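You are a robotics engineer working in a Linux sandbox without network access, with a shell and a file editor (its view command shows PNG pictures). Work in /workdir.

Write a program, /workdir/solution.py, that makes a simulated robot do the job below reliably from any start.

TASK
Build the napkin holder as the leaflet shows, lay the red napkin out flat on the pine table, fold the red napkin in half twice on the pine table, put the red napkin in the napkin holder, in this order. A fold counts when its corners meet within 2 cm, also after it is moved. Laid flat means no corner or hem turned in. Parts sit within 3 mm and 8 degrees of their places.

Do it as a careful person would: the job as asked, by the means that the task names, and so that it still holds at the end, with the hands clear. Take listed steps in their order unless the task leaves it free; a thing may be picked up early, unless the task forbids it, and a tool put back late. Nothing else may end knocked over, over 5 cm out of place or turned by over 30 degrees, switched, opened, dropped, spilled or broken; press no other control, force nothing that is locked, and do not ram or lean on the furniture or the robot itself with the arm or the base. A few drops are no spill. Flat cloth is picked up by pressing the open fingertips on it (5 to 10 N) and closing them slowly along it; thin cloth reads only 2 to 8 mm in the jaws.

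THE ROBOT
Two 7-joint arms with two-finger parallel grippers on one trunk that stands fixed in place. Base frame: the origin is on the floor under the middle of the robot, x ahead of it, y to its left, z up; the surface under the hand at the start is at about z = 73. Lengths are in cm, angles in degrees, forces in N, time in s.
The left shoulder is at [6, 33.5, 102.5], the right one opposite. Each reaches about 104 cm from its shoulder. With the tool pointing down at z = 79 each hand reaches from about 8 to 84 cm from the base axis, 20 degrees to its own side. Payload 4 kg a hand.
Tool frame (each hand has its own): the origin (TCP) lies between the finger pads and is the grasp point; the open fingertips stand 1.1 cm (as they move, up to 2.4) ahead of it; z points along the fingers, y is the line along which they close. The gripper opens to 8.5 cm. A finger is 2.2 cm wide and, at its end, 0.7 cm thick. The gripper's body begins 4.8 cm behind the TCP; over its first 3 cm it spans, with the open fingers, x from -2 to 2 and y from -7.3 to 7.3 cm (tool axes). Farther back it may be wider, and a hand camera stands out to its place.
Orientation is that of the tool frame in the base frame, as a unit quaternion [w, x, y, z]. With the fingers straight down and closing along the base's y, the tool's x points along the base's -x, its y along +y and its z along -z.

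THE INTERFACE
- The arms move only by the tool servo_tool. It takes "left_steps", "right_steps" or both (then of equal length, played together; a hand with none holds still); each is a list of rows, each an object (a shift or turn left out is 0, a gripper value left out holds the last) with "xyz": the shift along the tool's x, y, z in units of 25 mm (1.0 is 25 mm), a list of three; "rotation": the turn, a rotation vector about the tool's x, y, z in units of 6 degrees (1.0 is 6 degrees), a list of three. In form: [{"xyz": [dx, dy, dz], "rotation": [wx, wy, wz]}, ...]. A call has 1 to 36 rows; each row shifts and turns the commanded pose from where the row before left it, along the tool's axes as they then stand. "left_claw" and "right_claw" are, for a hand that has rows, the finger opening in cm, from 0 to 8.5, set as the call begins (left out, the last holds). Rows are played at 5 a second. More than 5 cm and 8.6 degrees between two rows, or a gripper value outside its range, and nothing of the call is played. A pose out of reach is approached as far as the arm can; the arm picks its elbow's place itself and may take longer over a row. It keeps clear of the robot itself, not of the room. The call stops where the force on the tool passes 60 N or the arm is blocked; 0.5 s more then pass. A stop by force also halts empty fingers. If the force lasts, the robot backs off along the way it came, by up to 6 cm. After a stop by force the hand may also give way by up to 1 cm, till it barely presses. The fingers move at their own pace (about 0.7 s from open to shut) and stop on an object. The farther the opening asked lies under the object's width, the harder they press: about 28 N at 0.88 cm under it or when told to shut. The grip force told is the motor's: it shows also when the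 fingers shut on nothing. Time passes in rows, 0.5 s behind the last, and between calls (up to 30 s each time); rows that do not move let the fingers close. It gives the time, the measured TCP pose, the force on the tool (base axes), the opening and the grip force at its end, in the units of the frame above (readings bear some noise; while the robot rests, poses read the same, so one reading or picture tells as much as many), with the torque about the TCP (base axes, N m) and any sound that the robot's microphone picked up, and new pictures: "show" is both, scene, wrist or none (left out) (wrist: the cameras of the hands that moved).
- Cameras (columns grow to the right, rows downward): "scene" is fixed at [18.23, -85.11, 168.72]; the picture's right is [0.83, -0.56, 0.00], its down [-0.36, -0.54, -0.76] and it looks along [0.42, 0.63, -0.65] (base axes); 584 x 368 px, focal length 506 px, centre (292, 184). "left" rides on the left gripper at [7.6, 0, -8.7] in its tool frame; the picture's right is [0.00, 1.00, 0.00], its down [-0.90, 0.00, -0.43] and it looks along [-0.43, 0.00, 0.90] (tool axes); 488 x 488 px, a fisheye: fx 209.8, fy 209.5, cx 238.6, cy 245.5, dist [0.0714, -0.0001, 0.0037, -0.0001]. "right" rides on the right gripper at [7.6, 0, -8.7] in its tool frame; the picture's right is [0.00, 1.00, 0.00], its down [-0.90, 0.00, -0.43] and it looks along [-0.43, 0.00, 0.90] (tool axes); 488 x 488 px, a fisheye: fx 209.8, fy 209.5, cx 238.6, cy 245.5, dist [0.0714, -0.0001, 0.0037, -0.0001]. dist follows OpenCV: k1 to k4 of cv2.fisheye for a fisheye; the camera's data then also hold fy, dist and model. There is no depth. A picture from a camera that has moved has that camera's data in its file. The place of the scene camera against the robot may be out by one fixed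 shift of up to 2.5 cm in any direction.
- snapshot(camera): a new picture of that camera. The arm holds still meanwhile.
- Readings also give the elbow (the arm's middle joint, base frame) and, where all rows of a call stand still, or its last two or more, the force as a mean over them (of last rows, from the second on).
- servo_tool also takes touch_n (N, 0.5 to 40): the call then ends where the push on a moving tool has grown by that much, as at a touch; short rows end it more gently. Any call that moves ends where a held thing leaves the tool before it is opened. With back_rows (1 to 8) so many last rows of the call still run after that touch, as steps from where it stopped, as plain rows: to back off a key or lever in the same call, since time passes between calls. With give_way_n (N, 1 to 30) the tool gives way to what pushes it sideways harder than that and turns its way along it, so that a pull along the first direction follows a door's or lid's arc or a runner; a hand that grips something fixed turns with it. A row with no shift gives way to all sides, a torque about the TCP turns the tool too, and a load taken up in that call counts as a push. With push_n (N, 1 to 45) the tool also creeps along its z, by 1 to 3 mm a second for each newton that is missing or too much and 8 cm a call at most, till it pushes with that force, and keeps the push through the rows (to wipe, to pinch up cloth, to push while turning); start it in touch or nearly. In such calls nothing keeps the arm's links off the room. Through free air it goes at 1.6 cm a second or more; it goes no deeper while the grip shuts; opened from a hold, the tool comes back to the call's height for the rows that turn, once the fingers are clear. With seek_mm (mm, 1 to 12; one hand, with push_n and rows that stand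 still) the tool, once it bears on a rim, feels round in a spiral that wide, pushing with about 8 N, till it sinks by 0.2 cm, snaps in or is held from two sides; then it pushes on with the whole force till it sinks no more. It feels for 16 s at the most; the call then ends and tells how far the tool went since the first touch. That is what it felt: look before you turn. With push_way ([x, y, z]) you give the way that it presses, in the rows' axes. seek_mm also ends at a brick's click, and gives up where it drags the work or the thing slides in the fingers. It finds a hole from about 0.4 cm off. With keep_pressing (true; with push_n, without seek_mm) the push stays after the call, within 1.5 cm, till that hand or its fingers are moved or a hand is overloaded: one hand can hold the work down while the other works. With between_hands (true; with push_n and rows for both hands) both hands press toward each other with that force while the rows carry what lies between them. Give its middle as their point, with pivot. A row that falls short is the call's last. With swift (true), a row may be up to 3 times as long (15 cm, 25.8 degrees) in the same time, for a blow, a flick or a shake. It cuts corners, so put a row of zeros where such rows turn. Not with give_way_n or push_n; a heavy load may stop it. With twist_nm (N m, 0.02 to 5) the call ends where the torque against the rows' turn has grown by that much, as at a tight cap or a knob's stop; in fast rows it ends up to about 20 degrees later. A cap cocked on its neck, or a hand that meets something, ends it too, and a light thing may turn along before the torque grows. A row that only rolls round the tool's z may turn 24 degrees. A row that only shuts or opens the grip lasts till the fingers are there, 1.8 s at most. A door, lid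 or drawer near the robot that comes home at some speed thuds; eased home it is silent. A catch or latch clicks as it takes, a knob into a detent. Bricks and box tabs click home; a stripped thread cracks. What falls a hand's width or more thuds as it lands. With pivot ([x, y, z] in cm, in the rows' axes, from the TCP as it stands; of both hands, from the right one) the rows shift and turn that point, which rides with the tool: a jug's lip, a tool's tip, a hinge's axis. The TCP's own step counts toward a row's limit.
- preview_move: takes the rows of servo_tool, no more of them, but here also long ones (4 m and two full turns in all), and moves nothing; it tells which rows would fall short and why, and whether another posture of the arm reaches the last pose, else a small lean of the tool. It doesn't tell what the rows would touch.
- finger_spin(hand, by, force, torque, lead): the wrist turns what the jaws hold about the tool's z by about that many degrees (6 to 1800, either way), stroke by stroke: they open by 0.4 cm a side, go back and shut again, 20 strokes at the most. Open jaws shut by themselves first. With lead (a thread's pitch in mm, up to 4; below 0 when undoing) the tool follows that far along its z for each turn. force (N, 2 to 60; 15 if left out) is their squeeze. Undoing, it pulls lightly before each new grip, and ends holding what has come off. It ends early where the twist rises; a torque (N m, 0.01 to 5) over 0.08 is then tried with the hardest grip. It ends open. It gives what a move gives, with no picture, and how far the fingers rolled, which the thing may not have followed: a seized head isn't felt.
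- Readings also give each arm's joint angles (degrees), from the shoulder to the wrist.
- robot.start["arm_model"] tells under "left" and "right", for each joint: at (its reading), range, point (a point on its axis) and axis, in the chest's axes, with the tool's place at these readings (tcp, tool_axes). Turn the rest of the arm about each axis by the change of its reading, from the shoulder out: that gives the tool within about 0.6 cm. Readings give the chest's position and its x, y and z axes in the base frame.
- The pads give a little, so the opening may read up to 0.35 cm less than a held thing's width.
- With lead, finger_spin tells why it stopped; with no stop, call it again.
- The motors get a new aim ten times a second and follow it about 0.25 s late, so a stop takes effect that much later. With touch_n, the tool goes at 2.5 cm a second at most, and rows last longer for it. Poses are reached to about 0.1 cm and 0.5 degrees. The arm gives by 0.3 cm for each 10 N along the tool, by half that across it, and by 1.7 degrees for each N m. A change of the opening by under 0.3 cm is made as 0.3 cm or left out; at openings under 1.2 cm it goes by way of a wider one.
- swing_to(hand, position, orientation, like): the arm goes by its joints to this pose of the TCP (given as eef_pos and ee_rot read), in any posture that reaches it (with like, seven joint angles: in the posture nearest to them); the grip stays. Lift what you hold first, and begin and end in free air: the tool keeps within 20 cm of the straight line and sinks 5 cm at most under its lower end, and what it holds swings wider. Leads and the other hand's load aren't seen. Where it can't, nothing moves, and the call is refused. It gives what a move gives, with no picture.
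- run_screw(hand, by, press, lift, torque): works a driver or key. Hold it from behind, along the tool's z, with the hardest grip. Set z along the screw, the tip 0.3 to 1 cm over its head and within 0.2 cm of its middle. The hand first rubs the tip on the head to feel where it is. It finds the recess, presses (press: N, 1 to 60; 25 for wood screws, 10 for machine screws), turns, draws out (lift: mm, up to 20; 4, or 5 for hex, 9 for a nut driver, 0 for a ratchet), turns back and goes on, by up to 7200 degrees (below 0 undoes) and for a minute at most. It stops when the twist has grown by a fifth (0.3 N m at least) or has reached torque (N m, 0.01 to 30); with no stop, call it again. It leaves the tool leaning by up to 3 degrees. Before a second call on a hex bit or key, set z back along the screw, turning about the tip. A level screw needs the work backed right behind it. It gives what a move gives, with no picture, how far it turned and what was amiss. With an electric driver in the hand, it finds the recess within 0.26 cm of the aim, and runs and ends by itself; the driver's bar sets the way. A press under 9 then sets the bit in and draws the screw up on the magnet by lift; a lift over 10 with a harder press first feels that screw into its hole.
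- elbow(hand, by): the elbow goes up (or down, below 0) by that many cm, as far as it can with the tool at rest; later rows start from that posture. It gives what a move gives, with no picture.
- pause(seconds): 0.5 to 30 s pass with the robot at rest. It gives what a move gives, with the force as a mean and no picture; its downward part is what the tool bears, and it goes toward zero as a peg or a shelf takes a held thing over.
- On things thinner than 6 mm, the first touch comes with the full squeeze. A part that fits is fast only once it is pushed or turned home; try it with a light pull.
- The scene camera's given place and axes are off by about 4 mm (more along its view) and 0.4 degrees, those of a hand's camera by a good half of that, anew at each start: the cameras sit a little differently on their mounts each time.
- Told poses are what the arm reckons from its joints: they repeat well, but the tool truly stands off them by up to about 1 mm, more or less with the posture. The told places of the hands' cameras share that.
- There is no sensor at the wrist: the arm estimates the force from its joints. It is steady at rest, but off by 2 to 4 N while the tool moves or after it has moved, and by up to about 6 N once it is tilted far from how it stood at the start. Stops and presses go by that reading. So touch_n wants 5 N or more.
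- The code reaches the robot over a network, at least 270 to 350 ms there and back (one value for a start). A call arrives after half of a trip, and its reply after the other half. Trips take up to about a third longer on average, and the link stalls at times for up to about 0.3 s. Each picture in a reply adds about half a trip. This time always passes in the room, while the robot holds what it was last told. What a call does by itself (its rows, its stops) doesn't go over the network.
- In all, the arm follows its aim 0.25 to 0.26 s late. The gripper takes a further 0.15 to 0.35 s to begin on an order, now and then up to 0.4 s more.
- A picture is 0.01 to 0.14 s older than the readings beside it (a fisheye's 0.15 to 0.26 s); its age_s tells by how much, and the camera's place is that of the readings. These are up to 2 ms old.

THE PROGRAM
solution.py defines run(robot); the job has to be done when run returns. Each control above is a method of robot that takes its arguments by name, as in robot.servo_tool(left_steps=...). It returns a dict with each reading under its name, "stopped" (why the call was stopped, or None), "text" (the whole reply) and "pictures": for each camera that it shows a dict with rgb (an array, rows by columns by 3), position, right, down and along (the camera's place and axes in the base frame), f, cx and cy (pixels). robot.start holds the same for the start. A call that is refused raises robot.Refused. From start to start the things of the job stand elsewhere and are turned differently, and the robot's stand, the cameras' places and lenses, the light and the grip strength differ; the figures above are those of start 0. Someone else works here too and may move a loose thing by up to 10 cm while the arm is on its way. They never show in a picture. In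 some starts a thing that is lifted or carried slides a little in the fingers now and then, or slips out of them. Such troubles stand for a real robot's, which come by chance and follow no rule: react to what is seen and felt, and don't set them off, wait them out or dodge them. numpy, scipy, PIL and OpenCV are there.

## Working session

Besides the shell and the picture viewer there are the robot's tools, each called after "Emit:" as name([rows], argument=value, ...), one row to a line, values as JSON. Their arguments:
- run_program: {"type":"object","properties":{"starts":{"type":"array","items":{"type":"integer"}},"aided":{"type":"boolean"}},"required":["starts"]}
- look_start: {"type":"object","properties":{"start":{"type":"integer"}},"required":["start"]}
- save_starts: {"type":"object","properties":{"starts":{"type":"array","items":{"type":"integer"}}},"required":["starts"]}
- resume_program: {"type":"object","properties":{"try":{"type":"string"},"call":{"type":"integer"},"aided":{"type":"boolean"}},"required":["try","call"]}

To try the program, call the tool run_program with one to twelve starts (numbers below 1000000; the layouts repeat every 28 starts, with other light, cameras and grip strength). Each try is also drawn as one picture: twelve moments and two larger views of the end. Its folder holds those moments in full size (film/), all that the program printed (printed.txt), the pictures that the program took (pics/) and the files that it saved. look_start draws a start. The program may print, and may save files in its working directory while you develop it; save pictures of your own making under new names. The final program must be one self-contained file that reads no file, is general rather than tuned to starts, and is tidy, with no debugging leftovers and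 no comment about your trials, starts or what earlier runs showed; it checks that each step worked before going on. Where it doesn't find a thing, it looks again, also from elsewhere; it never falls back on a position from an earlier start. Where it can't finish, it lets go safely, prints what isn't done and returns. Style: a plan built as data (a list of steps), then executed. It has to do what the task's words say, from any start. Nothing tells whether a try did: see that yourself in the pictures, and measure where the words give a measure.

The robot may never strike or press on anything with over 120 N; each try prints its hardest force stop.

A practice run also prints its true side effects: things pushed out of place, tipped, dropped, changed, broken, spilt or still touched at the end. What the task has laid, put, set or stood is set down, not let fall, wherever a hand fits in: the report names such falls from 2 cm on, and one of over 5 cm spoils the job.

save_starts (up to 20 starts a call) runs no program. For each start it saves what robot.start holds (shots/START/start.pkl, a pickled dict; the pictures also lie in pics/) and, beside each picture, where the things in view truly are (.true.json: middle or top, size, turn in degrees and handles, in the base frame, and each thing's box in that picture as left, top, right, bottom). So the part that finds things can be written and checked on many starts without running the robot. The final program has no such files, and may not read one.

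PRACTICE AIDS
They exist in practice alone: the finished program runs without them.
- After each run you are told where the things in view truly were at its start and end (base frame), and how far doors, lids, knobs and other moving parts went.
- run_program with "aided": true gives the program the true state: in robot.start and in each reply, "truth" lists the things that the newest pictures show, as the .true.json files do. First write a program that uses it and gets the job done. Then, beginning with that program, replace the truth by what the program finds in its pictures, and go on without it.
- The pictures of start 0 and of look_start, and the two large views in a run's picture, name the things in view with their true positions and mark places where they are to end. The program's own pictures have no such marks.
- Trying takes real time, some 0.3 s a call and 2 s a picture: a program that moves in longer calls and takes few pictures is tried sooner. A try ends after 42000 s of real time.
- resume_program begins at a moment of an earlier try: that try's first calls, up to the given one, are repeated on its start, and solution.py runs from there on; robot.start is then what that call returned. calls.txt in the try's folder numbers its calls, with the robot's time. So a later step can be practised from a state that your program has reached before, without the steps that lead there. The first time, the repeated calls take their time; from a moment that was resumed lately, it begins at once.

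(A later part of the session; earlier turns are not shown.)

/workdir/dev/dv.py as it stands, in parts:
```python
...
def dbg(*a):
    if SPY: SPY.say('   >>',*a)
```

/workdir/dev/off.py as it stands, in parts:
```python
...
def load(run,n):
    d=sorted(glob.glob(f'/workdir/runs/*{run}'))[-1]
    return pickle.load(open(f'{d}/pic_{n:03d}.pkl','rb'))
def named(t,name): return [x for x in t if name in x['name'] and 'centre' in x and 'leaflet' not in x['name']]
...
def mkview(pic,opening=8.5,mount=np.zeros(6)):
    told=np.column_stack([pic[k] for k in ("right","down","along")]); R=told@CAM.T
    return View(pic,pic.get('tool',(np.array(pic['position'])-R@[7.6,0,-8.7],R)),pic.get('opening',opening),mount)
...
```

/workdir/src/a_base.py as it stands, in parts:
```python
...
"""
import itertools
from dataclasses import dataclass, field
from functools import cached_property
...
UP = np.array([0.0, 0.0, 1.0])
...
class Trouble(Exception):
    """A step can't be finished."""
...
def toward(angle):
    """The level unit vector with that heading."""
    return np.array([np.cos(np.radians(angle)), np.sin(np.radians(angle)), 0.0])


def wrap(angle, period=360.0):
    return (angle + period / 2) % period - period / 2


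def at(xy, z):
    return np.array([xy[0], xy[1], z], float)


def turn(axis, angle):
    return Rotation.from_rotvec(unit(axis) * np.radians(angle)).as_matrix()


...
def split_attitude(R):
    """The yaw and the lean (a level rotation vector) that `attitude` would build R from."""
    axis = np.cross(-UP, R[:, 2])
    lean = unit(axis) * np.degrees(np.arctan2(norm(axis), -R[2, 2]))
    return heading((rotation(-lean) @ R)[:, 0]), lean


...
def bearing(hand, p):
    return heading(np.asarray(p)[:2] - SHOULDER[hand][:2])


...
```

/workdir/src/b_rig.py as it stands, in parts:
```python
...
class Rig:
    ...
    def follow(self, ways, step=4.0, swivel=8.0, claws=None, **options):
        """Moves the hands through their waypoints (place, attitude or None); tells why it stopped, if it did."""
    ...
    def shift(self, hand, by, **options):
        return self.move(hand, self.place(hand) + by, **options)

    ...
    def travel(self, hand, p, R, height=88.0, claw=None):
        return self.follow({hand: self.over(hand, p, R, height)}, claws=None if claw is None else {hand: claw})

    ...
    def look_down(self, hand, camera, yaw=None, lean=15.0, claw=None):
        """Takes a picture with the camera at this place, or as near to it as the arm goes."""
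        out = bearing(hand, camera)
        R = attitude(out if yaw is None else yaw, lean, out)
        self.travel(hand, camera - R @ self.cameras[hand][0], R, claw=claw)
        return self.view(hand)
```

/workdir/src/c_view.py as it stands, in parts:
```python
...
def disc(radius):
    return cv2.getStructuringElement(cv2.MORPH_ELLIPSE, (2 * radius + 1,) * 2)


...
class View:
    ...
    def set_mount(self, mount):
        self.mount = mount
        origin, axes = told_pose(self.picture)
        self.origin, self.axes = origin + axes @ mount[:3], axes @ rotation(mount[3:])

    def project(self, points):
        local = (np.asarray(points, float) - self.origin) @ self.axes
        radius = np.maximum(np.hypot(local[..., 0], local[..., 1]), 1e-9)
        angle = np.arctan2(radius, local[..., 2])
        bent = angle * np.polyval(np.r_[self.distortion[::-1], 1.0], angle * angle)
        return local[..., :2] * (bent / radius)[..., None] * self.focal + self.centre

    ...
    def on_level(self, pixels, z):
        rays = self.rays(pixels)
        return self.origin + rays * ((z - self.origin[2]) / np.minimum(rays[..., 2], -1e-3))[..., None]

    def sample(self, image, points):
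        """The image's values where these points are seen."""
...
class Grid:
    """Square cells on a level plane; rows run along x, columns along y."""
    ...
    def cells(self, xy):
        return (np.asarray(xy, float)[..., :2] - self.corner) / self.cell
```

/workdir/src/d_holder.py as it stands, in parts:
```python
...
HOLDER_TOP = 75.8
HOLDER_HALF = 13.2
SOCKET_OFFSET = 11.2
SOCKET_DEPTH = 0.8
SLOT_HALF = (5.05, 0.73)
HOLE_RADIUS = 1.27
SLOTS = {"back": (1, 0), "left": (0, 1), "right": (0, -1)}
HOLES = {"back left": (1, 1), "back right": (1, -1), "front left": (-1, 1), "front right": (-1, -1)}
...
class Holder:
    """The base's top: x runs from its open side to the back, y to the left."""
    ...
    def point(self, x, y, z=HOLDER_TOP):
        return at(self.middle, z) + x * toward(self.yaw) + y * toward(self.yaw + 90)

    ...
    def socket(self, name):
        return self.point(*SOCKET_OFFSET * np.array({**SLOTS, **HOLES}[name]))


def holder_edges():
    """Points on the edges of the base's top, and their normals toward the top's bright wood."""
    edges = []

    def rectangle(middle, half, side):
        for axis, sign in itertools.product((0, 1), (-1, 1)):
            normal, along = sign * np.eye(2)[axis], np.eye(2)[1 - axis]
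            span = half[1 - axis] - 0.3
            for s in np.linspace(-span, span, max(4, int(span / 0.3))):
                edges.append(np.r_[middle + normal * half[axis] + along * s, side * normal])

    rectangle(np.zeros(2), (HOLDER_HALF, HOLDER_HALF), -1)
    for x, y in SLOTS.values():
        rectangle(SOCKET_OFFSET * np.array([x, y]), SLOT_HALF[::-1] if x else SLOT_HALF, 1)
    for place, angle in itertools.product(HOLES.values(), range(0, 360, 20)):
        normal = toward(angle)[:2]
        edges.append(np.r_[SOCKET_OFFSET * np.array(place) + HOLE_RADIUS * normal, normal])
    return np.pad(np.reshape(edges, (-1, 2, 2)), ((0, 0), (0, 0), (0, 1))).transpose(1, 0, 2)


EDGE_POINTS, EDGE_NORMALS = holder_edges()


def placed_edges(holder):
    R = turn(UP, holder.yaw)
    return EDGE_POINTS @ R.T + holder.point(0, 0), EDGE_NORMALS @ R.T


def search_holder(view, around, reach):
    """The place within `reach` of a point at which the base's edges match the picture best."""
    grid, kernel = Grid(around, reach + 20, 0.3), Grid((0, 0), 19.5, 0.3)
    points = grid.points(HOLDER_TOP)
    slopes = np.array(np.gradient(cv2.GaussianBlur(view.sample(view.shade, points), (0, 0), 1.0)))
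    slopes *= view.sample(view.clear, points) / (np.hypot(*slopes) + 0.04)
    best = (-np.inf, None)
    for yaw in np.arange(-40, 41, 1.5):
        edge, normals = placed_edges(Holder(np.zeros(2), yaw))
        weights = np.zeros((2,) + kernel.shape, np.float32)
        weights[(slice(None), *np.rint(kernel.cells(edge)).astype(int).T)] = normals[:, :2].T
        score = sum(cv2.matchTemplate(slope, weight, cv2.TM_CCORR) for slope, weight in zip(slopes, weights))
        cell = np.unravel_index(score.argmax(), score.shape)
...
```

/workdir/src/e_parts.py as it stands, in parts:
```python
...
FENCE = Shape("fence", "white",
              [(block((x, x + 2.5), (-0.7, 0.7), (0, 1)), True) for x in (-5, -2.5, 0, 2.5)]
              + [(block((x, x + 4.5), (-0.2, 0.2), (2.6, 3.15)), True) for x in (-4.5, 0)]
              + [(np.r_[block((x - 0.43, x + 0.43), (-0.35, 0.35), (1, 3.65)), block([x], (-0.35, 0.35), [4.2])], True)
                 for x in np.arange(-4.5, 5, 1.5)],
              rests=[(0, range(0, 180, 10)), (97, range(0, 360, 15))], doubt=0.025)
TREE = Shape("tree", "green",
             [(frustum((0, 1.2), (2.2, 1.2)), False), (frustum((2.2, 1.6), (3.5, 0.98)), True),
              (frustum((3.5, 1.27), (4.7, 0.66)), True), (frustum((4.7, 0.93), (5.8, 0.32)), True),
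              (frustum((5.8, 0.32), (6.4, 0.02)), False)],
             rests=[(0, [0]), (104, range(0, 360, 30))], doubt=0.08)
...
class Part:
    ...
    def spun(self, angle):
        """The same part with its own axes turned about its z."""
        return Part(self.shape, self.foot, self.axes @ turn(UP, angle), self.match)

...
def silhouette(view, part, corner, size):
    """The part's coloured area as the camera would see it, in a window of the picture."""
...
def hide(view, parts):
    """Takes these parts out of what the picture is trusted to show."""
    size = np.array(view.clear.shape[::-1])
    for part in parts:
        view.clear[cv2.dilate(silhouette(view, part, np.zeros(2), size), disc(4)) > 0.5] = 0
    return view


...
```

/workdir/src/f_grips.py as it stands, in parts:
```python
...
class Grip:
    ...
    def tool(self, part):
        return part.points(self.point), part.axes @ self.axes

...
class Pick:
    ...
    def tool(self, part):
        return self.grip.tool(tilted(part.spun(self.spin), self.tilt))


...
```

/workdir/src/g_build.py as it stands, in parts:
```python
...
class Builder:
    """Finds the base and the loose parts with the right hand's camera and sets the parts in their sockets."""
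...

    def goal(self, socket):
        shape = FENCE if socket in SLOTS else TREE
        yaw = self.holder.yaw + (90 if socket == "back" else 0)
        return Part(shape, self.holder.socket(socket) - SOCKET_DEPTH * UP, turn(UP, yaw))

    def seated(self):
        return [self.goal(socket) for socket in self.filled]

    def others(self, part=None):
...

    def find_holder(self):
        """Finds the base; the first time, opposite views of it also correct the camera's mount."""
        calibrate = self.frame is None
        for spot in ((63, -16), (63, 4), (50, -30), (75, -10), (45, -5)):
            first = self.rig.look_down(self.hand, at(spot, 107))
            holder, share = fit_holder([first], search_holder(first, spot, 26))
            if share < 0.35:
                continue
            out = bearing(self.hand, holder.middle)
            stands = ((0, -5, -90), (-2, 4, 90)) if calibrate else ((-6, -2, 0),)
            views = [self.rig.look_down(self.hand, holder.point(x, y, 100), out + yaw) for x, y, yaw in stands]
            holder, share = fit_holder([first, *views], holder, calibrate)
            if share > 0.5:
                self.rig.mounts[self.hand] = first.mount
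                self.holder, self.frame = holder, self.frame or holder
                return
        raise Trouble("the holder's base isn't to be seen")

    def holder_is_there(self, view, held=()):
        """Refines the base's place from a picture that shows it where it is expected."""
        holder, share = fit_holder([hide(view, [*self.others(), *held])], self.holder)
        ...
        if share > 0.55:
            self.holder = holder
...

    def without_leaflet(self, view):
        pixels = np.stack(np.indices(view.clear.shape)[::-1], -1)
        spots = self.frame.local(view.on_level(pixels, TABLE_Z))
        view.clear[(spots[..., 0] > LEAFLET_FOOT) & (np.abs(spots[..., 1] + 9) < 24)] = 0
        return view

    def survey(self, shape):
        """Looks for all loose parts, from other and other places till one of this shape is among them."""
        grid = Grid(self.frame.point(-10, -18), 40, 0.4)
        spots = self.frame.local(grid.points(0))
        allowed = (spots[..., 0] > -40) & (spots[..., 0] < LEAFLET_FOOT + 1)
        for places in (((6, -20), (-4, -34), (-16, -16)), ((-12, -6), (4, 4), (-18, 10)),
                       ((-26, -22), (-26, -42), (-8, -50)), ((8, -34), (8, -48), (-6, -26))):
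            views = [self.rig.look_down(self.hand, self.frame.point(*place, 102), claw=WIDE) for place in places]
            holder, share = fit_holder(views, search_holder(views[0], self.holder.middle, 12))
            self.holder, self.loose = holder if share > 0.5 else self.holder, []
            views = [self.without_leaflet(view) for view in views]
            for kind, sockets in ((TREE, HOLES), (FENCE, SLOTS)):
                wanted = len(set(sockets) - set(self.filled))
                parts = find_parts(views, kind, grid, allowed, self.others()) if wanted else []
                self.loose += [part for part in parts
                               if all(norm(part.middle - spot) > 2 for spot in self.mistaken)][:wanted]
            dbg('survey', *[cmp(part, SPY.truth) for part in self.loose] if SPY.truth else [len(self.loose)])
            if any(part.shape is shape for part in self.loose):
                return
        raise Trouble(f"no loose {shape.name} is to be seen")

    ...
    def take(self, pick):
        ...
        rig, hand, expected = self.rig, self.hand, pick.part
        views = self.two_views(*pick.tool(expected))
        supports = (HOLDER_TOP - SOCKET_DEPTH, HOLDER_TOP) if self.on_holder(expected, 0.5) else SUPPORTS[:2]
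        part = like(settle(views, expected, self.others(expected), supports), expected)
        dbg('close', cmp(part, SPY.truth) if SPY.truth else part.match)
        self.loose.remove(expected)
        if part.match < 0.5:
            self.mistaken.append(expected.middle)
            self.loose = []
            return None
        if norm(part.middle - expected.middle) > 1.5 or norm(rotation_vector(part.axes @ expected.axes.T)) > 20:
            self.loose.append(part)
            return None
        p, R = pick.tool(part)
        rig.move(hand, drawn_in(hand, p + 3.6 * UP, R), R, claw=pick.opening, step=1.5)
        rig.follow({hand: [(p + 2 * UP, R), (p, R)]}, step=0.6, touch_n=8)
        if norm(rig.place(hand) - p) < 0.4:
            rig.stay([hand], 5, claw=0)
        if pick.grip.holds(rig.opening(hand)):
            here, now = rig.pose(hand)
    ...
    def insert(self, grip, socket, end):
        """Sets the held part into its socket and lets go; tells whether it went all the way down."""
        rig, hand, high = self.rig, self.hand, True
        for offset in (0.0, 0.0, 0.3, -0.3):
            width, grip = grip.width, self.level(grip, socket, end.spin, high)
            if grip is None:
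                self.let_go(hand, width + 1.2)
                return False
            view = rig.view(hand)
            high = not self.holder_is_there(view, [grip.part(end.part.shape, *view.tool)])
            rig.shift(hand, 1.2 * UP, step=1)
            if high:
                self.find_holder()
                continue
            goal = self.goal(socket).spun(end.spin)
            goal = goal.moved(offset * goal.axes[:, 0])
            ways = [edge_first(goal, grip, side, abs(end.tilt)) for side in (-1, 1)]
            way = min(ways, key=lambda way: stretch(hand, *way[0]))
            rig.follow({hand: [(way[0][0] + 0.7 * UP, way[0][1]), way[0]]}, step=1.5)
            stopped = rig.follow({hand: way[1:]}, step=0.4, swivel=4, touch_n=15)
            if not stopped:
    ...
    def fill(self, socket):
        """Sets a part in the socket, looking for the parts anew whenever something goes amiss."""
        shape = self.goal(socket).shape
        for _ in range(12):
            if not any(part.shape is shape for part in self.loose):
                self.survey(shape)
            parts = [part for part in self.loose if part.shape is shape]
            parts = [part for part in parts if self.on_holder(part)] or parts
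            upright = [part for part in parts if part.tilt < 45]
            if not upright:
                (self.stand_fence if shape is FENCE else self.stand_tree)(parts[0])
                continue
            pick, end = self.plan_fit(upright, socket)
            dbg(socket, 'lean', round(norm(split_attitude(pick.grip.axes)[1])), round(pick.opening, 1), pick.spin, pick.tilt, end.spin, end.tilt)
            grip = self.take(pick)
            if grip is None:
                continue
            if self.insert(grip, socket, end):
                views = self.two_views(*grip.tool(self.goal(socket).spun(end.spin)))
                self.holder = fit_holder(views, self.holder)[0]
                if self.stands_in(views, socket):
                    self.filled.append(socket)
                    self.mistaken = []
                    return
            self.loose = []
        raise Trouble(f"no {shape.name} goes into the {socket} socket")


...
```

```bash
cd /workdir; python - <<'E'
import re
p='src/d_holder.py'; s=open(p).read()
a=s.index('def holder_edges'); 
s=s[:a]+'''def holder_edges():
    """Points on the edges of the base's top, their normals toward the top's bright wood, and what they outline."""
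    edges, names = [], []

    def rectangle(name, middle, half, side):
        for axis, sign in itertools.product((0, 1), (-1, 1)):
            normal, along = sign * np.eye(2)[axis], np.eye(2)[1 - axis]
            span = half[1 - axis] - 0.3
            for s in np.linspace(-span, span, max(4, int(span / 0.3))):
                edges.append(np.r_[middle + normal * half[axis] + along * s, side * normal])
                names.append(name)

    rectangle("base", np.zeros(2), (HOLDER_HALF, HOLDER_HALF), -1)
    for name, (x, y) in SLOTS.items():
        rectangle(name, SOCKET_OFFSET * np.array([x, y]), SLOT_HALF[::-1] if x else SLOT_HALF, 1)
    for (name, place), angle in itertools.product(HOLES.items(), range(0, 360, 12)):
        normal = toward(angle)[:2]
        edges.append(np.r_[SOCKET_OFFSET * np.array(place) + HOLE_RADIUS * normal, normal])
        names.append(name)
    return *np.pad(np.reshape(edges, (-1, 2, 2)), ((0, 0), (0, 0), (0, 1))).transpose(1, 0, 2), np.array(names)


EDGE_POINTS, EDGE_NORMALS, EDGE_NAMES = holder_edges()


def placed_edges(holder):
    R = turn(UP, holder.yaw)
    return EDGE_POINTS @ R.T + holder.point(0, 0), EDGE_NORMALS @ R.T


def search_holder(view, around, reach, filled=()):
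    """The place within `reach` of a point at which the base's edges match the picture best."""
    grid, kernel = Grid(around, reach + 20, 0.3), Grid((0, 0), 19.5, 0.3)
    points = grid.points(HOLDER_TOP)
    slopes = np.array(np.gradient(cv2.GaussianBlur(view.sample(view.shade, points), (0, 0), 1.0)))
    slopes *= view.sample(view.clear, points) / (np.hypot(*slopes) + 0.04)
    bare, best = ~np.isin(EDGE_NAMES, filled), (-np.inf, None)
    for yaw in np.arange(-40, 41, 1.5):
        edge, normals = (values[bare] for values in placed_edges(Holder(np.zeros(2), yaw)))
        weights = np.zeros((2,) + kernel.shape, np.float32)
        weights[(slice(None), *np.rint(kernel.cells(edge)).astype(int).T)] = normals[:, :2].T
        score = sum(cv2.matchTemplate(slope, weight, cv2.TM_CCORR) for slope, weight in zip(slopes, weights))
        cell = np.unravel_index(score.argmax(), score.shape)
        if score[cell] > best[0]:
            best = (score[cell], Holder(grid.xy(cell) - kernel.corner, yaw))
    return best[1]


def seen_edges(view, holder, reach, filled):
    """Which edge points show within `reach` of where they are expected, at which pixels, and which are in sight."""
    points, normals = placed_edges(holder)
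    offsets = np.arange(-reach, reach + 0.01, 0.03)
    lines = points[:, None] + offsets[:, None] * normals[:, None]
    rise = ndimage.gaussian_filter1d(view.sample(view.shade, lines), 2, order=1, mode="nearest") / 0.03
    peak = rise.argmax(1)
    clear = (view.sample(view.clear, lines).min(1) > 0.9) & ~np.isin(EDGE_NAMES, filled)
    found = np.flatnonzero(clear & (rise.max(1) > 0.3) & (peak > 1) & (peak < len(offsets) - 2))
    return found, view.project(lines[found, peak[found]]), np.flatnonzero(clear)


def fit_holder(views, holder, filled=(), calibrate=False, judged=EDGE_NAMES):
    """The base's refined place and the share of the judged edges that fit; can also correct the camera's mount."""
    def misses(x):
        points, normals = placed_edges(Holder(x[:2], x[2]))
        if calibrate:
            for view in views:
                view.set_mount(x[3:])
        return np.concatenate([np.sum((view.on_level(pixels, HOLDER_TOP) - points[found]) * normals[found], 1)
                               for view, (found, pixels, _) in zip(views, seen)] + [(x - prior) * firmness])

    x = prior = np.r_[holder.middle, holder.yaw, views[0].mount if calibrate else []]
    firmness = np.array([0.1, 0.1, 0.05] + [0.15] * 6)[:len(x)]
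    for reach in (0.9, 0.5, 0.3):
        seen = [seen_edges(view, Holder(x[:2], x[2]), reach, filled) for view in views]
        x = optimize.least_squares(misses, x, loss="cauchy", f_scale=reach / 6).x
    found, in_sight = (np.isin(EDGE_NAMES[np.concatenate([edges[k] for edges in seen])], judged) for k in (0, 2))
    return Holder(x[:2], x[2]), np.sum(found & (np.abs(misses(x)[:len(found)]) < 0.1)) / max(in_sight.sum(), 20)
'''
open(p,'w').write(s)
p='src/g_build.py'; s=open(p).read()
a=s.index('    def find_holder'); b=s.index('    def without_leaflet')
s=s[:a]+'''    def refit(self, views, holder, held=(), **options):
        """The base's refined place and how well it fits, leaving out what parts hide of it."""
        parts = [*self.loose, *self.seated(holder), *held]
        return fit_holder([hide(view, parts) for view in views], holder, self.filled, **options)

    def find_holder(self):
        """Finds the base; the first time, opposite views of it also correct the camera's mount."""
        calibrate = self.frame is None
        for spot in ((63, -16), (63, 4), (50, -30), (75, -10), (45, -5)):
            first = self.rig.look_down(self.hand, at(spot, 107))
            holder, share = self.refit([first], search_holder(first, spot, 26, self.filled))
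            if share < 0.35:
                continue
            out = bearing(self.hand, holder.middle)
            stands = ((0, -5, -90), (-2, 4, 90)) if calibrate else ((-10, -4, 0),)
            views = [self.rig.look_down(self.hand, holder.point(x, y, 100), out + yaw) for x, y, yaw in stands]
            holder, share = self.refit([first, *views], holder, calibrate=calibrate)
            dbg('find holder', round(share, 2))
            if share > 0.45:
                self.rig.mounts[self.hand] = first.mount
                self.holder, self.frame = holder, self.frame or holder
                return
        raise Trouble("the holder's base isn't to be seen")

    def socket_is_there(self, socket, grip, spin):
        """Refines the base's place from a look at the socket, past the part that is held just above the base."""
        goal = self.goal(socket).spun(spin)
        p, R = grip.tool(goal)
        if goal.shape is TREE:
            p = p - 3.2 * toward(split_attitude(R)[0]) + 1.6 * UP
            self.rig.travel(self.hand, p, R, height=p[2])
        view = self.rig.view(self.hand)
        judged = [socket] if goal.shape is TREE else EDGE_NAMES
        holder, share = self.refit([view], self.holder, [grip.part(goal.shape, *view.tool)], judged=judged)
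        dbg('holder', np.round(np.r_[holder.middle - self.holder.middle, holder.yaw - self.holder.yaw], 2), round(share, 2))
        if share > 0.45:
            self.holder = holder
        return share > 0.45

'''+s[b:]
s=s.replace('''    def goal(self, socket):
        shape = FENCE if socket in SLOTS else TREE
        yaw = self.holder.yaw + (90 if socket == "back" else 0)
        return Part(shape, self.holder.socket(socket) - SOCKET_DEPTH * UP, turn(UP, yaw))

    def seated(self):
        return [self.goal(socket) for socket in self.filled]
''','''    def goal(self, socket, holder=None):
        shape, holder = FENCE if socket in SLOTS else TREE, holder or self.holder
        yaw = holder.yaw + (90 if socket == "back" else 0)
        return Part(shape, holder.socket(socket) - SOCKET_DEPTH * UP, turn(UP, yaw))

    def seated(self, holder=None):
        return [self.goal(socket, holder) for socket in self.filled]
''')
s=s.replace('''            holder, share = fit_holder(views, search_holder(views[0], self.holder.middle, 12))
            self.holder, self.loose = holder if share > 0.5 else self.holder, []
''','''            self.loose = []
            holder, share = self.refit(views, search_holder(views[0], self.holder.middle, 12, self.filled))
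            self.holder = holder if share > 0.5 else self.holder
''')
s=s.replace('''            view = rig.view(hand)
            high = not self.holder_is_there(view, [grip.part(end.part.shape, *view.tool)])
            rig.shift(hand, 1.2 * UP, step=1)
            if high:
''','''            high = not self.socket_is_there(socket, grip, end.spin)
            if end.part.shape is FENCE:
                rig.shift(hand, 1.2 * UP, step=1)
            if high:
''')
s=s.replace("self.holder = fit_holder(views, self.holder)[0]","self.holder = self.refit(views, self.holder, [self.goal(socket)])[0]")
open(p,'w').write(s)
p='src/e_parts.py'; s=open(p).read()
s=s.replace('''    """Takes these parts out of what the picture is trusted to show."""
    size = np.array(view.clear.shape[::-1])
    for part in parts:
        view.clear[cv2.dilate(silhouette(view, part, np.zeros(2), size), disc(4)) > 0.5] = 0
    return view''','''    """A copy of the view that isn't trusted where these parts show."""
    size, view = np.array(view.clear.shape[::-1]), copy.copy(view)
    for part in parts:
        view.clear = view.clear * (cv2.dilate(silhouette(view, part, np.zeros(2), size), disc(4)) < 0.5)
    return view''')
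open(p,'w').write(s)
p='src/a_base.py'; s=open(p).read()
s=s.replace("import itertools\n","import copy\nimport itertools\n"); open(p,'w').write(s)
p='src/g_build.py'; s=open(p).read()
s=s.replace('''        return fit_holder([hide(view, parts) for view in views], holder, self.filled, **options)
''','''        return fit_holder([hide(view, parts) if parts else view for view in views], holder, self.filled, **options)
''')
open(p,'w').write(s)
E
cat > dev/t_h2.py <<'E'
exec(open('/workdir/dev/off.py').read())
class R: pass
b=Builder(None); b.filled=[*SLOTS,'back left','back right','front left']
for run,ns in (('020_start5',(233,235,237,239,241,243,245)),('020_start0',(160,162))):
  for n in ns:
    pics,t=load(run,n); v=mkview(pics['right'],3.1)
    h=named(t,'napkin holder')[0]
    H,share=b.refit([v],search_holder(v,(63,-10),26,b.filled))
    print(n,np.round(H.middle-h['centre'][:2],2),round(wrap(H.yaw-h['yaw'],90),2),round(share,2))
E
python dev/t_h2.py
```

```text
233 [-0.31 -0.33] -0.58 0.42
235 [-0.22 -0.53] -0.36 0.6
237 [ 0.24 -0.22] -0.4 0.73
239 [-0.24 -0.52] -0.41 0.54
241 [-0.07 -0.11] -0.38 0.77
243 [-0.13 -0.57] -0.36 0.55
245 [0.02 0.09] -0.52 0.66
160 [-0.11  0.15] -0.38 0.78
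162 [-0.11  0.26] -0.43 0.53
```

```bash
cd /workdir; python - <<'E'
p='src/g_build.py'; s=open(p).read()
s=s.replace('''        p, R = grip.tool(goal)
        if goal.shape is TREE:
            p = p - 3.2 * toward(split_attitude(R)[0]) + 1.6 * UP
            self.rig.travel(self.hand, p, R, height=p[2])
''','''        p, R = grip.tool(goal)
        way = [(self.rig.place(self.hand) + 1.2 * UP, R)]
        way += [(p - 3.2 * toward(split_attitude(R)[0]) + 2 * UP, R)] if goal.shape is TREE else []
        self.rig.follow({self.hand: way}, step=1.2)
''')
s=s.replace('''            if end.part.shape is FENCE:
                rig.shift(hand, 1.2 * UP, step=1)
''','')
open(p,'w').write(s)
E
```

```text
(no output)
```

Emit:
run_program(starts=[0,2,3,7,8,9,10,13,19,26], aided=true)

```text
start 0: the program ran to its end; ended at 228 s after 72 calls; force stops 0; side effects: none; picture: runs/021_start0/film.png
truly, at the start (base frame, cm): napkin holder middle [71.3, -5.6, 75.0], turned -99.0 degrees; long picket fence middle [77.6, -35.0, 76.3], turned 72.0 degrees; long picket fence middle [74.9, -29.2, 76.3], turned -99.0 degrees; long picket fence middle [69.8, -28.4, 76.3], turned -99.0 degrees; turned green tree middle [62.5, -31.9, 77.4], turned 30.0 degrees; turned green tree middle [66.7, -40.5, 76.2], turned 153.0 degrees; turned green tree middle [52.2, -18.6, 76.2], turned 127.0 degrees; turned green tree middle [56.4, -25.2, 77.4], turned 179.0 degrees; red napkin middle [89.1, 25.2, 74.4], its own corners [[91.4, 28.7, 73.1], [98.2, 23.6, 74.1], [93.4, 14.5, 73.3], [77.2, 32.9, 73.2]], 34% lying open; pine table top [64.9, -26.4, 73.0], turned -100.0 degrees; napkin holder top [71.3, -5.6, 75.8], turned -99.0 degrees; brown project board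 middle [70.0, -13.8, 73.6], turned -99.0 degrees
truly, at the end (base frame, cm): napkin holder middle [71.3, -5.6, 75.0], turned -99.0 degrees; long picket fence middle [77.6, -35.0, 76.3], turned 72.0 degrees; long picket fence middle [74.9, -29.2, 76.3], turned -99.0 degrees; long picket fence middle [76.3, -5.9, 77.9], turned 80.0 degrees; turned green tree middle [62.5, -31.9, 77.4], turned 30.0 degrees; turned green tree middle [66.7, -40.5, 76.2], turned 153.0 degrees; turned green tree middle [52.2, -18.6, 76.2], turned 127.0 degrees; turned green tree middle [56.4, -25.2, 77.4], turned 179.0 degrees; red napkin middle [89.1, 25.2, 74.4], its own corners [[91.4, 28.7, 73.1], [98.2, 23.6, 74.1], [93.4, 14.5, 73.3], [77.2, 32.9, 73.2]], 34% lying open; pine table top [64.9, -26.4, 73.0], turned -100.0 degrees; napkin holder top [71.3, -5.6, 75.8], turned -99.0 degrees; brown project board middle [70.0, -13.8, 73.6], turned -99.0 degrees; napkin holder leaflet middle [96.3, -18.8, 86.3], turned -100.0 degrees
a lying fence is out of reach
SEATED 0

start 2: the program ran to its end; ended at 483 s after 245 calls; force stops 0; side effects: none; picture: runs/021_start2/film.png
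truly, at the start (base frame, cm): napkin holder middle [66.6, -3.2, 75.0], turned -95.0 degrees; long picket fence middle [68.8, -38.4, 75.1], turned 155.0 degrees; long picket fence middle [72.0, -26.5, 76.3], turned -95.0 degrees; long picket fence middle [62.9, -23.1, 76.3], turned -149.0 degrees; turned green tree middle [76.7, -29.4, 77.4], turned 173.0 degrees; turned green tree middle [58.9, -40.7, 74.3], turned -136.0 degrees; turned green tree middle [54.4, -19.4, 77.4], turned -122.0 degrees; turned green tree middle [54.9, -27.3, 77.4], turned 177.0 degrees; red napkin middle [85.5, 27.2, 74.5], its own corners [[88.8, 30.2, 73.1], [92.7, 23.7, 73.5], [87.0, 14.4, 73.2], [76.0, 36.8, 73.1]], 35% lying open; pine table top [62.4, -24.5, 73.0], turned -95.0 degrees; napkin holder top [66.6, -3.2, 75.8], turned -95.0 degrees; brown project board middle [65.9, -11.4, 73.6], turned -95.0 degrees
truly, at the end (base frame, cm): napkin holder middle [66.4, -3.4, 75.0], turned -96.0 degrees; long picket fence middle [77.5, -4.5, 77.1], turned -96.0 degrees; long picket fence middle [65.2, -14.5, 77.1], turned 174.0 degrees; long picket fence middle [67.6, 7.7, 77.1], turned 174.0 degrees; turned green tree middle [78.7, 6.6, 78.2], turned -166.0 degrees; turned green tree middle [54.1, -13.4, 78.2], turned -138.0 degrees; turned green tree middle [56.4, 8.9, 78.2], turned -155.0 degrees; turned green tree middle [76.4, -15.7, 78.2], turned 171.0 degrees; red napkin middle [85.5, 27.2, 74.5], its own corners [[88.8, 30.2, 73.1], [92.7, 23.7, 73.5], [87.0, 14.4, 73.2], [76.0, 36.8, 73.1]], 35% lying open; pine table top [62.4, -24.5, 73.0], turned -95.0 degrees; napkin holder top [66.4, -3.4, 75.8], turned -96.0 degrees; brown project board middle [65.9, -11.4,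 73.6], turned -95.0 degrees; napkin holder leaflet middle [93.7, -7.2, 86.3], turned -93.0 degrees
SEATED 7

start 3: the program ran to its end; ended at 734 s after 372 calls; force stops 0; side effects: none; picture: runs/021_start3/film.png
truly, at the start (base frame, cm): napkin holder middle [69.4, -4.7, 75.0], turned -98.0 degrees; long picket fence middle [78.8, -29.0, 76.3], turned -98.0 degrees; long picket fence middle [63.1, -23.9, 76.3], turned 77.0 degrees; long picket fence middle [70.6, -28.5, 76.3], turned -131.0 degrees; turned green tree middle [68.4, -38.9, 76.2], turned 139.0 degrees; turned green tree middle [61.0, -41.4, 74.3], turned -166.0 degrees; turned green tree middle [46.5, -25.2, 76.2], turned 42.0 degrees; turned green tree middle [51.6, -11.6, 76.2], turned 23.0 degrees; red napkin middle [79.8, 27.4, 74.6], its own corners [[85.2, 32.0, 73.1], [86.3, 22.6, 73.2], [80.0, 18.2, 73.1], [71.8, 37.9, 73.1]], 33% lying open; pine table top [63.5, -25.4, 73.0], turned -98.0 degrees; napkin holder top [69.4, -4.7, 75.8], turned -98.0 degrees; brown project board middle [68.3, -12.9, 73.6], turned -98.0 degrees
truly, at the end (base frame, cm): napkin holder middle [69.4, -5.1, 75.0], turned -99.0 degrees; long picket fence middle [67.7, -16.1, 77.1], turned 171.0 degrees; long picket fence middle [71.2, 6.0, 77.1], turned -9.0 degrees; long picket fence middle [80.5, -6.8, 77.1], turned -99.0 degrees; turned green tree middle [78.8, -17.9, 78.2], turned -118.0 degrees; turned green tree middle [56.6, -14.4, 78.2], turned -161.0 degrees; turned green tree middle [82.3, 4.3, 78.2], turned 98.0 degrees; turned green tree middle [60.1, 7.7, 78.2], turned 43.0 degrees; red napkin middle [79.8, 27.4, 74.6], its own corners [[85.2, 32.0, 73.1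], [86.3, 22.6, 73.2], [80.0, 18.2, 73.1], [71.8, 37.9, 73.1]], 33% lying open; pine table top [63.5, -25.4, 73.0], turned -98.0 degrees; napkin holder top [69.4, -5.1, 75.8], turned -99.0 degrees; brown project board middle [68.4, -12.9, 73.6], turned -98.0 degrees; napkin holder leaflet middle [94.6, -16.4, 86.3], turned -98.0 degrees
SEATED 7

start 7: the program ran to its end; ended at 395 s after 189 calls; force stops 0; side effects: none; picture: runs/021_start7/film.png
truly, at the start (base frame, cm): napkin holder middle [65.4, -14.5, 75.0], turned -97.0 degrees; long picket fence middle [58.1, -49.6, 73.6], turned 20.0 degrees; long picket fence middle [67.6, -40.7, 76.3], turned 112.0 degrees; long picket fence middle [74.4, -41.9, 76.3], turned 63.0 degrees; turned green tree middle [61.0, -34.4, 77.4], turned -56.0 degrees; turned green tree middle [59.7, -40.2, 77.4], turned -69.0 degrees; turned green tree middle [54.5, -34.1, 77.4], turned -164.0 degrees; turned green tree middle [47.8, -22.8, 76.2], turned -117.0 degrees; red napkin middle [76.7, 23.4, 74.6], its own corners [[79.9, 24.8, 73.1], [81.3, 17.2, 73.1], [73.6, 13.2, 73.1], [72.3, 35.4, 73.1]], 31% lying open; pine table top [60.5, -33.8, 73.0], turned -96.0 degrees; napkin holder top [65.4, -14.5, 75.8], turned -97.0 degrees; brown project board middle [64.5, -22.7, 73.6], turned -97.0 degrees
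truly, at the end (base frame, cm): napkin holder middle [65.0, -14.9, 75.0], turned -96.0 degrees; long picket fence middle [63.9, -26.0, 77.1], turned 174.0 degrees; long picket fence middle [76.2, -16.0, 77.1], turned -96.0 degrees; long picket fence middle [66.1, -3.7, 77.1], turned -6.0 degrees; turned green tree middle [75.0, -27.2, 78.2], turned -86.0 degrees; turned green tree middle [54.9, -2.7, 78.2], turned -17.0 degrees; turned green tree middle [77.3, -4.9, 78.2], turned -138.0 degrees; turned green tree middle [52.7, -24.9, 78.2], turned -98.0 degrees; red napkin middle [76.7, 23.4, 74.6], its own corners [[79.9, 24.8, 73.1], [81.3, 17.2, 73.1], [73.6, 13.2, 73.1], [72.3, 35.4, 73.1]], 31% lying open; pine table top [60.5, -33.8, 73.0], turned -96.0 degrees; napkin holder top [65.0, -14.9, 75.8], turned -96.0 degrees; brown project board middle [64.5, -22.7, 73.6], turned -97.0 degrees; napkin holder leaflet middle [90.6, -27.5, 86.3], turned -97.0 degrees
SEATED 7

start 8: the program ran to its end; ended at 487 s after 180 calls; force stops 0; side effects: none; picture: runs/021_start8/film.png
truly, at the start (base frame, cm): napkin holder middle [66.1, -6.8, 75.0], turned -89.0 degrees; long picket fence middle [76.5, -41.9, 73.6], turned 163.0 degrees; long picket fence middle [63.2, -43.1, 75.1], turned -17.0 degrees; long picket fence middle [66.4, -27.4, 76.3], turned -113.0 degrees; turned green tree middle [74.7, -31.6, 77.4], turned 13.0 degrees; turned green tree middle [60.3, -33.5, 77.4], turned 37.0 degrees; turned green tree middle [45.5, -32.0, 76.2], turned 172.0 degrees; turned green tree middle [54.9, -24.3, 77.4], turned -127.0 degrees; red napkin middle [71.9, 26.6, 74.7], its own corners [[75.7, 28.3, 73.0], [77.5, 20.5, 73.1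], [70.6, 19.1, 73.0], [63.1, 38.8, 73.1]], 35% lying open; pine table top [63.5, -28.2, 73.0], turned -89.0 degrees; napkin holder top [66.1, -6.8, 75.8], turned -89.0 degrees; brown project board middle [66.3, -15.1, 73.6], turned -89.0 degrees
truly, at the end (base frame, cm): napkin holder middle [61.0, -7.1, 75.0], turned -88.0 degrees; long picket fence middle [57.1, -3.4, 77.9], turned -30.0 degrees; long picket fence middle [72.2, -6.8, 77.1], turned 92.0 degrees; long picket fence middle [60.7, 4.1, 77.1], turned -178.0 degrees; turned green tree middle [74.7, -31.6, 77.4], turned 13.0 degrees; turned green tree middle [60.3, -33.5, 77.4], turned 37.0 degrees; turned green tree middle [45.5, -32.0, 76.2], turned 172.0 degrees; turned green tree middle [54.9, -24.3, 77.4], turned -127.0 degrees; red napkin middle [71.9, 26.6, 74.7], its own corners [[75.7, 28.3, 73.0], [77.5, 20.5, 73.1], [70.6, 19.1, 73.0], [63.1, 38.8, 73.1]], 35% lying open; pine table top [63.5, -28.2, 73.0], turned -89.0 degrees; napkin holder top [61.0, -7.1, 75.8], turned -88.0 degrees; brown project board middle [66.3, -15.1, 73.6], turned -89.0 degrees; carton leaflet middle [66.6, 78.2, 86.3], turned -89.0 degrees
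no fence goes into the right socket
SEATED 2

start 9: the program ran to its end; ended at 488 s after 228 calls; force stops 0; side effects: none; picture: runs/021_start9/film.png
truly, at the start (base frame, cm): napkin holder middle [62.5, -2.6, 75.0], turned -87.0 degrees; long picket fence middle [76.3, -24.7, 76.3], turned -87.0 degrees; long picket fence middle [71.1, -24.9, 76.3], turned -87.0 degrees; long picket fence middle [62.0, -31.5, 76.3], turned -165.0 degrees; turned green tree middle [77.2, -40.9, 74.3], turned -1.0 degrees; turned green tree middle [59.3, -22.6, 77.4], turned 110.0 degrees; turned green tree middle [42.6, -24.1, 76.2], turned -164.0 degrees; turned green tree middle [46.6, -14.9, 76.2], turned -57.0 degrees; red napkin middle [74.1, 35.9, 74.7], its own corners [[76.6, 38.3, 73.1], [82.1, 32.9, 73.6], [71.5, 30.0, 73.1], [66.7, 46.8, 73.1]], 30% lying open; pine table top [61.0, -23.5, 73.0], turned -89.0 degrees; napkin holder top [62.5, -2.6, 75.8], turned -87.0 degrees; brown project board middle [63.0, -10.9, 73.6], turned -87.0 degrees
truly, at the end (base frame, cm): napkin holder middle [62.3, -2.6, 75.0], turned -86.0 degrees; long picket fence middle [61.4, 8.6, 77.1], turned -176.0 degrees; long picket fence middle [63.1, -13.7, 77.1], turned -176.0 degrees; long picket fence middle [73.5, -1.8, 77.1], turned -86.0 degrees; turned green tree middle [51.9, -14.6, 78.2], turned 143.0 degrees; turned green tree middle [74.3, -13.0, 78.2], turned 124.0 degrees; turned green tree middle [72.6, 9.4, 78.2], turned -180.0 degrees; turned green tree middle [50.2, 7.8, 78.2], turned -24.0 degrees; red napkin middle [74.1, 35.9, 74.7], its own corners [[76.6, 38.3, 73.1], [82.1, 32.9, 73.6], [71.5, 30.0, 73.1], [66.7, 46.8, 73.1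]], 30% lying open; pine table top [61.0, -23.5, 73.0], turned -89.0 degrees; napkin holder top [62.3, -2.6, 75.8], turned -86.0 degrees; brown project board middle [63.0, -10.9, 73.6], turned -87.0 degrees; napkin holder leaflet middle [90.8, -5.9, 86.3], turned -88.0 degrees
SEATED 7

start 10: the program ran to its end; ended at 719 s after 270 calls; force stops 0; side effects: none; picture: runs/021_start10/film.png
truly, at the start (base frame, cm): napkin holder middle [70.2, -6.6, 75.0], turned -97.0 degrees; long picket fence middle [79.7, -30.8, 76.3], turned -97.0 degrees; long picket fence middle [74.6, -30.1, 76.3], turned -97.0 degrees; long picket fence middle [62.2, -34.8, 76.3], turned 70.0 degrees; turned green tree middle [70.4, -31.0, 77.4], turned 180.0 degrees; turned green tree middle [66.4, -41.1, 76.2], turned -111.0 degrees; turned green tree middle [51.1, -16.2, 76.2], turned -163.0 degrees; turned green tree middle [46.0, -30.4, 74.3], turned -47.0 degrees; red napkin middle [78.8, 30.2, 74.7], its own corners [[81.5, 31.1, 73.1], [85.4, 23.4, 73.1], [77.6, 22.0, 73.1], [74.0, 44.0, 73.2]], 32% lying open; pine table top [64.5, -27.3, 73.0], turned -97.0 degrees; napkin holder top [70.2, -6.6, 75.8], turned -97.0 degrees; brown project board middle [69.2, -14.8, 73.6], turned -97.0 degrees
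truly, at the end (base frame, cm): napkin holder middle [70.2, -6.9, 75.0], turned -98.0 degrees; long picket fence middle [81.3, -8.4, 77.1], turned -98.0 degrees; long picket fence middle [71.7, 4.2, 77.1], turned -8.0 degrees; long picket fence middle [68.0, -1.5, 77.9], turned -150.0 degrees; turned green tree middle [70.0, -30.9, 77.4], turned 180.0 degrees; turned green tree middle [66.7, -41.8, 76.2], turned -98.0 degrees; turned green tree middle [51.1, -16.2, 76.2], turned -163.0 degrees; turned green tree middle [46.0, -30.4, 74.3], turned -47.0 degrees; red napkin middle [78.8, 30.2, 74.7], its own corners [[81.5, 31.1, 73.1], [85.4, 23.4, 73.1], [77.6, 22.0, 73.1], [74.0, 44.0, 73.2]], 32% lying open; pine table top [64.5, -27.3, 73.0], turned -97.0 degrees; napkin holder top [70.2, -6.9, 75.8], turned -98.0 degrees; brown project board middle [69.2, -14.8, 73.6], turned -97.0 degrees; napkin holder leaflet middle [95.4, -18.2, 86.3], turned -97.0 degrees
no fence goes into the right socket
SEATED 2

start 13: the program ran to its end; ended at 408 s after 197 calls; force stops 0; side effects: none; picture: runs/021_start13/film.png
truly, at the start (base frame, cm): napkin holder middle [68.1, 1.0, 75.0], turned -86.0 degrees; long picket fence middle [82.3, -20.7, 76.3], turned -86.0 degrees; long picket fence middle [77.1, -21.1, 76.3], turned -86.0 degrees; long picket fence middle [74.5, -25.5, 76.3], turned 94.0 degrees; turned green tree middle [65.5, -20.2, 77.4], turned -90.0 degrees; turned green tree middle [67.0, -34.7, 76.2], turned 32.0 degrees; turned green tree middle [49.7, -24.0, 76.2], turned 84.0 degrees; turned green tree middle [55.5, -24.8, 77.4], turned -120.0 degrees; red napkin middle [73.9, 31.5, 74.4], its own corners [[77.2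, 34.8, 73.1], [81.8, 27.8, 73.8], [73.1, 17.2, 73.2], [64.8, 41.3, 73.1]], 36% lying open; pine table top [66.6, -20.4, 73.0], turned -86.0 degrees; napkin holder top [68.1, 1.0, 75.8], turned -86.0 degrees; brown project board middle [68.7, -7.2, 73.6], turned -86.0 degrees
truly, at the end (base frame, cm): napkin holder middle [67.7, 0.6, 75.0], turned -85.0 degrees; long picket fence middle [68.8, -10.5, 77.1], turned -175.0 degrees; long picket fence middle [66.7, 11.8, 77.1], turned -175.0 degrees; long picket fence middle [78.9, 1.6, 77.1], turned 95.0 degrees; turned green tree middle [55.6, 10.8, 78.2], turned -72.0 degrees; turned green tree middle [57.6, -11.5, 78.2], turned 46.0 degrees; turned green tree middle [77.9, 12.8, 78.2], turned 137.0 degrees; turned green tree middle [79.9, -9.5, 78.2], turned -125.0 degrees; red napkin middle [73.9, 31.5, 74.4], its own corners [[77.2, 34.8, 73.1], [81.8, 27.8, 73.8], [73.1, 17.2, 73.2], [64.8, 41.3, 73.1]], 36% lying open; pine table top [66.6, -20.4, 73.0], turned -86.0 degrees; napkin holder top [67.7, 0.6, 75.8], turned -85.0 degrees; brown project board middle [68.7, -7.2, 73.6], turned -86.0 degrees; napkin holder leaflet middle [95.1, -5.2, 86.3], turned -86.0 degrees
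SEATED 7

start 19: the program ran to its end; ended at 348 s after 171 calls; force stops 0; side effects: none; picture: runs/021_start19/film.png
truly, at the start (base frame, cm): napkin holder middle [68.5, -1.5, 75.0], turned -87.0 degrees; long picket fence middle [82.2, -23.5, 76.3], turned -87.0 degrees; long picket fence middle [77.0, -23.8, 76.3], turned -87.0 degrees; long picket fence middle [73.2, -33.8, 75.1], turned 0.0 degrees; turned green tree middle [65.5, -21.0, 77.4], turned -87.0 degrees; turned green tree middle [64.3, -33.9, 76.2], turned 134.0 degrees; turned green tree middle [51.3, -27.3, 76.2], turned -95.0 degrees; turned green tree middle [57.6, -18.8, 77.4], turned -12.0 degrees; red napkin middle [72.5, 39.8, 74.7], its own corners [[76.0, 42.2, 73.0], [76.9, 34.1, 73.8], [66.6, 25.5, 73.1], [68.0, 51.7, 73.1]], 33% lying open; pine table top [66.5, -22.9, 73.0], turned -87.0 degrees; napkin holder top [68.5, -1.5, 75.8], turned -87.0 degrees; brown project board middle [68.9, -9.8, 73.6], turned -87.0 degrees
truly, at the end (base frame, cm): napkin holder middle [68.2, -1.9, 75.0], turned -86.0 degrees; long picket fence middle [69.0, -13.1, 77.1], turned -176.0 degrees; long picket fence middle [67.5, 9.3, 77.1], turned -176.0 degrees; long picket fence middle [79.4, -1.2, 77.1], turned 94.0 degrees; turned green tree middle [80.1, -12.3, 78.2], turned -70.0 degrees; turned green tree middle [57.7, -13.8, 78.2], turned 161.0 degrees; turned green tree middle [78.7, 10.0, 78.2], turned -60.0 degrees; turned green tree middle [56.3, 8.5, 78.2], turned -50.0 degrees; red napkin middle [72.5, 39.8, 74.7], its own corners [[76.0, 42.2, 73.0], [76.9, 34.1, 73.8], [66.6, 25.5, 73.1], [68.0, 51.7, 73.1]], 33% lying open; pine table top [66.5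, -22.9, 73.0], turned -87.0 degrees; napkin holder top [68.2, -1.9, 75.8], turned -86.0 degrees; brown project board middle [68.9, -9.7, 73.6], turned -87.0 degrees; napkin holder leaflet middle [95.4, -4.8, 86.3], turned -86.0 degrees
SEATED 7

start 26: the program ran to its end; ended at 385 s after 182 calls; force stops 0; side effects: none; picture: runs/021_start26/film.png
truly, at the start (base frame, cm): napkin holder middle [65.0, -3.8, 75.0], turned -90.0 degrees; long picket fence middle [70.1, -39.1, 75.7], turned -67.0 degrees; long picket fence middle [72.2, -26.6, 76.3], turned -90.0 degrees; long picket fence middle [67.0, -26.6, 76.3], turned -90.0 degrees; turned green tree middle [61.9, -41.6, 74.3], turned 1.0 degrees; turned green tree middle [58.5, -29.8, 77.4], turned 117.0 degrees; turned green tree middle [52.7, -24.8, 77.4], turned -2.0 degrees; turned green tree middle [44.1, -28.3, 76.2], turned 159.0 degrees; red napkin middle [69.8, 32.1, 74.9], its own corners [[73.8, 34.3, 73.1], [74.3, 23.9, 76.5], [67.7, 21.4, 73.1], [61.7, 42.5, 73.2]], 35% lying open; pine table top [61.8, -25.0, 73.0], turned -90.0 degrees; napkin holder top [65.0, -3.8, 75.8], turned -90.0 degrees; brown project board middle [65.0, -12.1, 73.6], turned -90.0 degrees
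truly, at the end (base frame, cm): napkin holder middle [64.7, -4.3, 75.0], turned -89.0 degrees; long picket fence middle [75.9, -4.2, 77.1], turned 91.0 degrees; long picket fence middle [64.6, 7.0, 77.1], turned -179.0 degrees; long picket fence middle [64.8, -15.5, 77.1], turned -179.0 degrees; turned green tree middle [53.6, -15.6, 78.2], turned 93.0 degrees; turned green tree middle [75.8, 7.0, 78.2], turned 143.0 degrees; turned green tree middle [53.4, 6.8, 78.2], turned 37.0 degrees; turned green tree middle [76.0, -15.4, 78.2], turned 163.0 degrees; red napkin middle [69.8, 32.1, 74.9], its own corners [[73.8, 34.3, 73.1], [74.3, 23.9, 76.5], [67.7, 21.4, 73.1], [61.7, 42.5, 73.2]], 35% lying open; pine table top [61.8, -25.0, 73.0], turned -90.0 degrees; napkin holder top [64.7, -4.3, 75.8], turned -89.0 degrees; brown project board middle [65.0, -12.0, 73.6], turned -90.0 degrees; napkin holder leaflet middle [91.5, -12.2, 86.3], turned -90.0 degrees
SEATED 7
```

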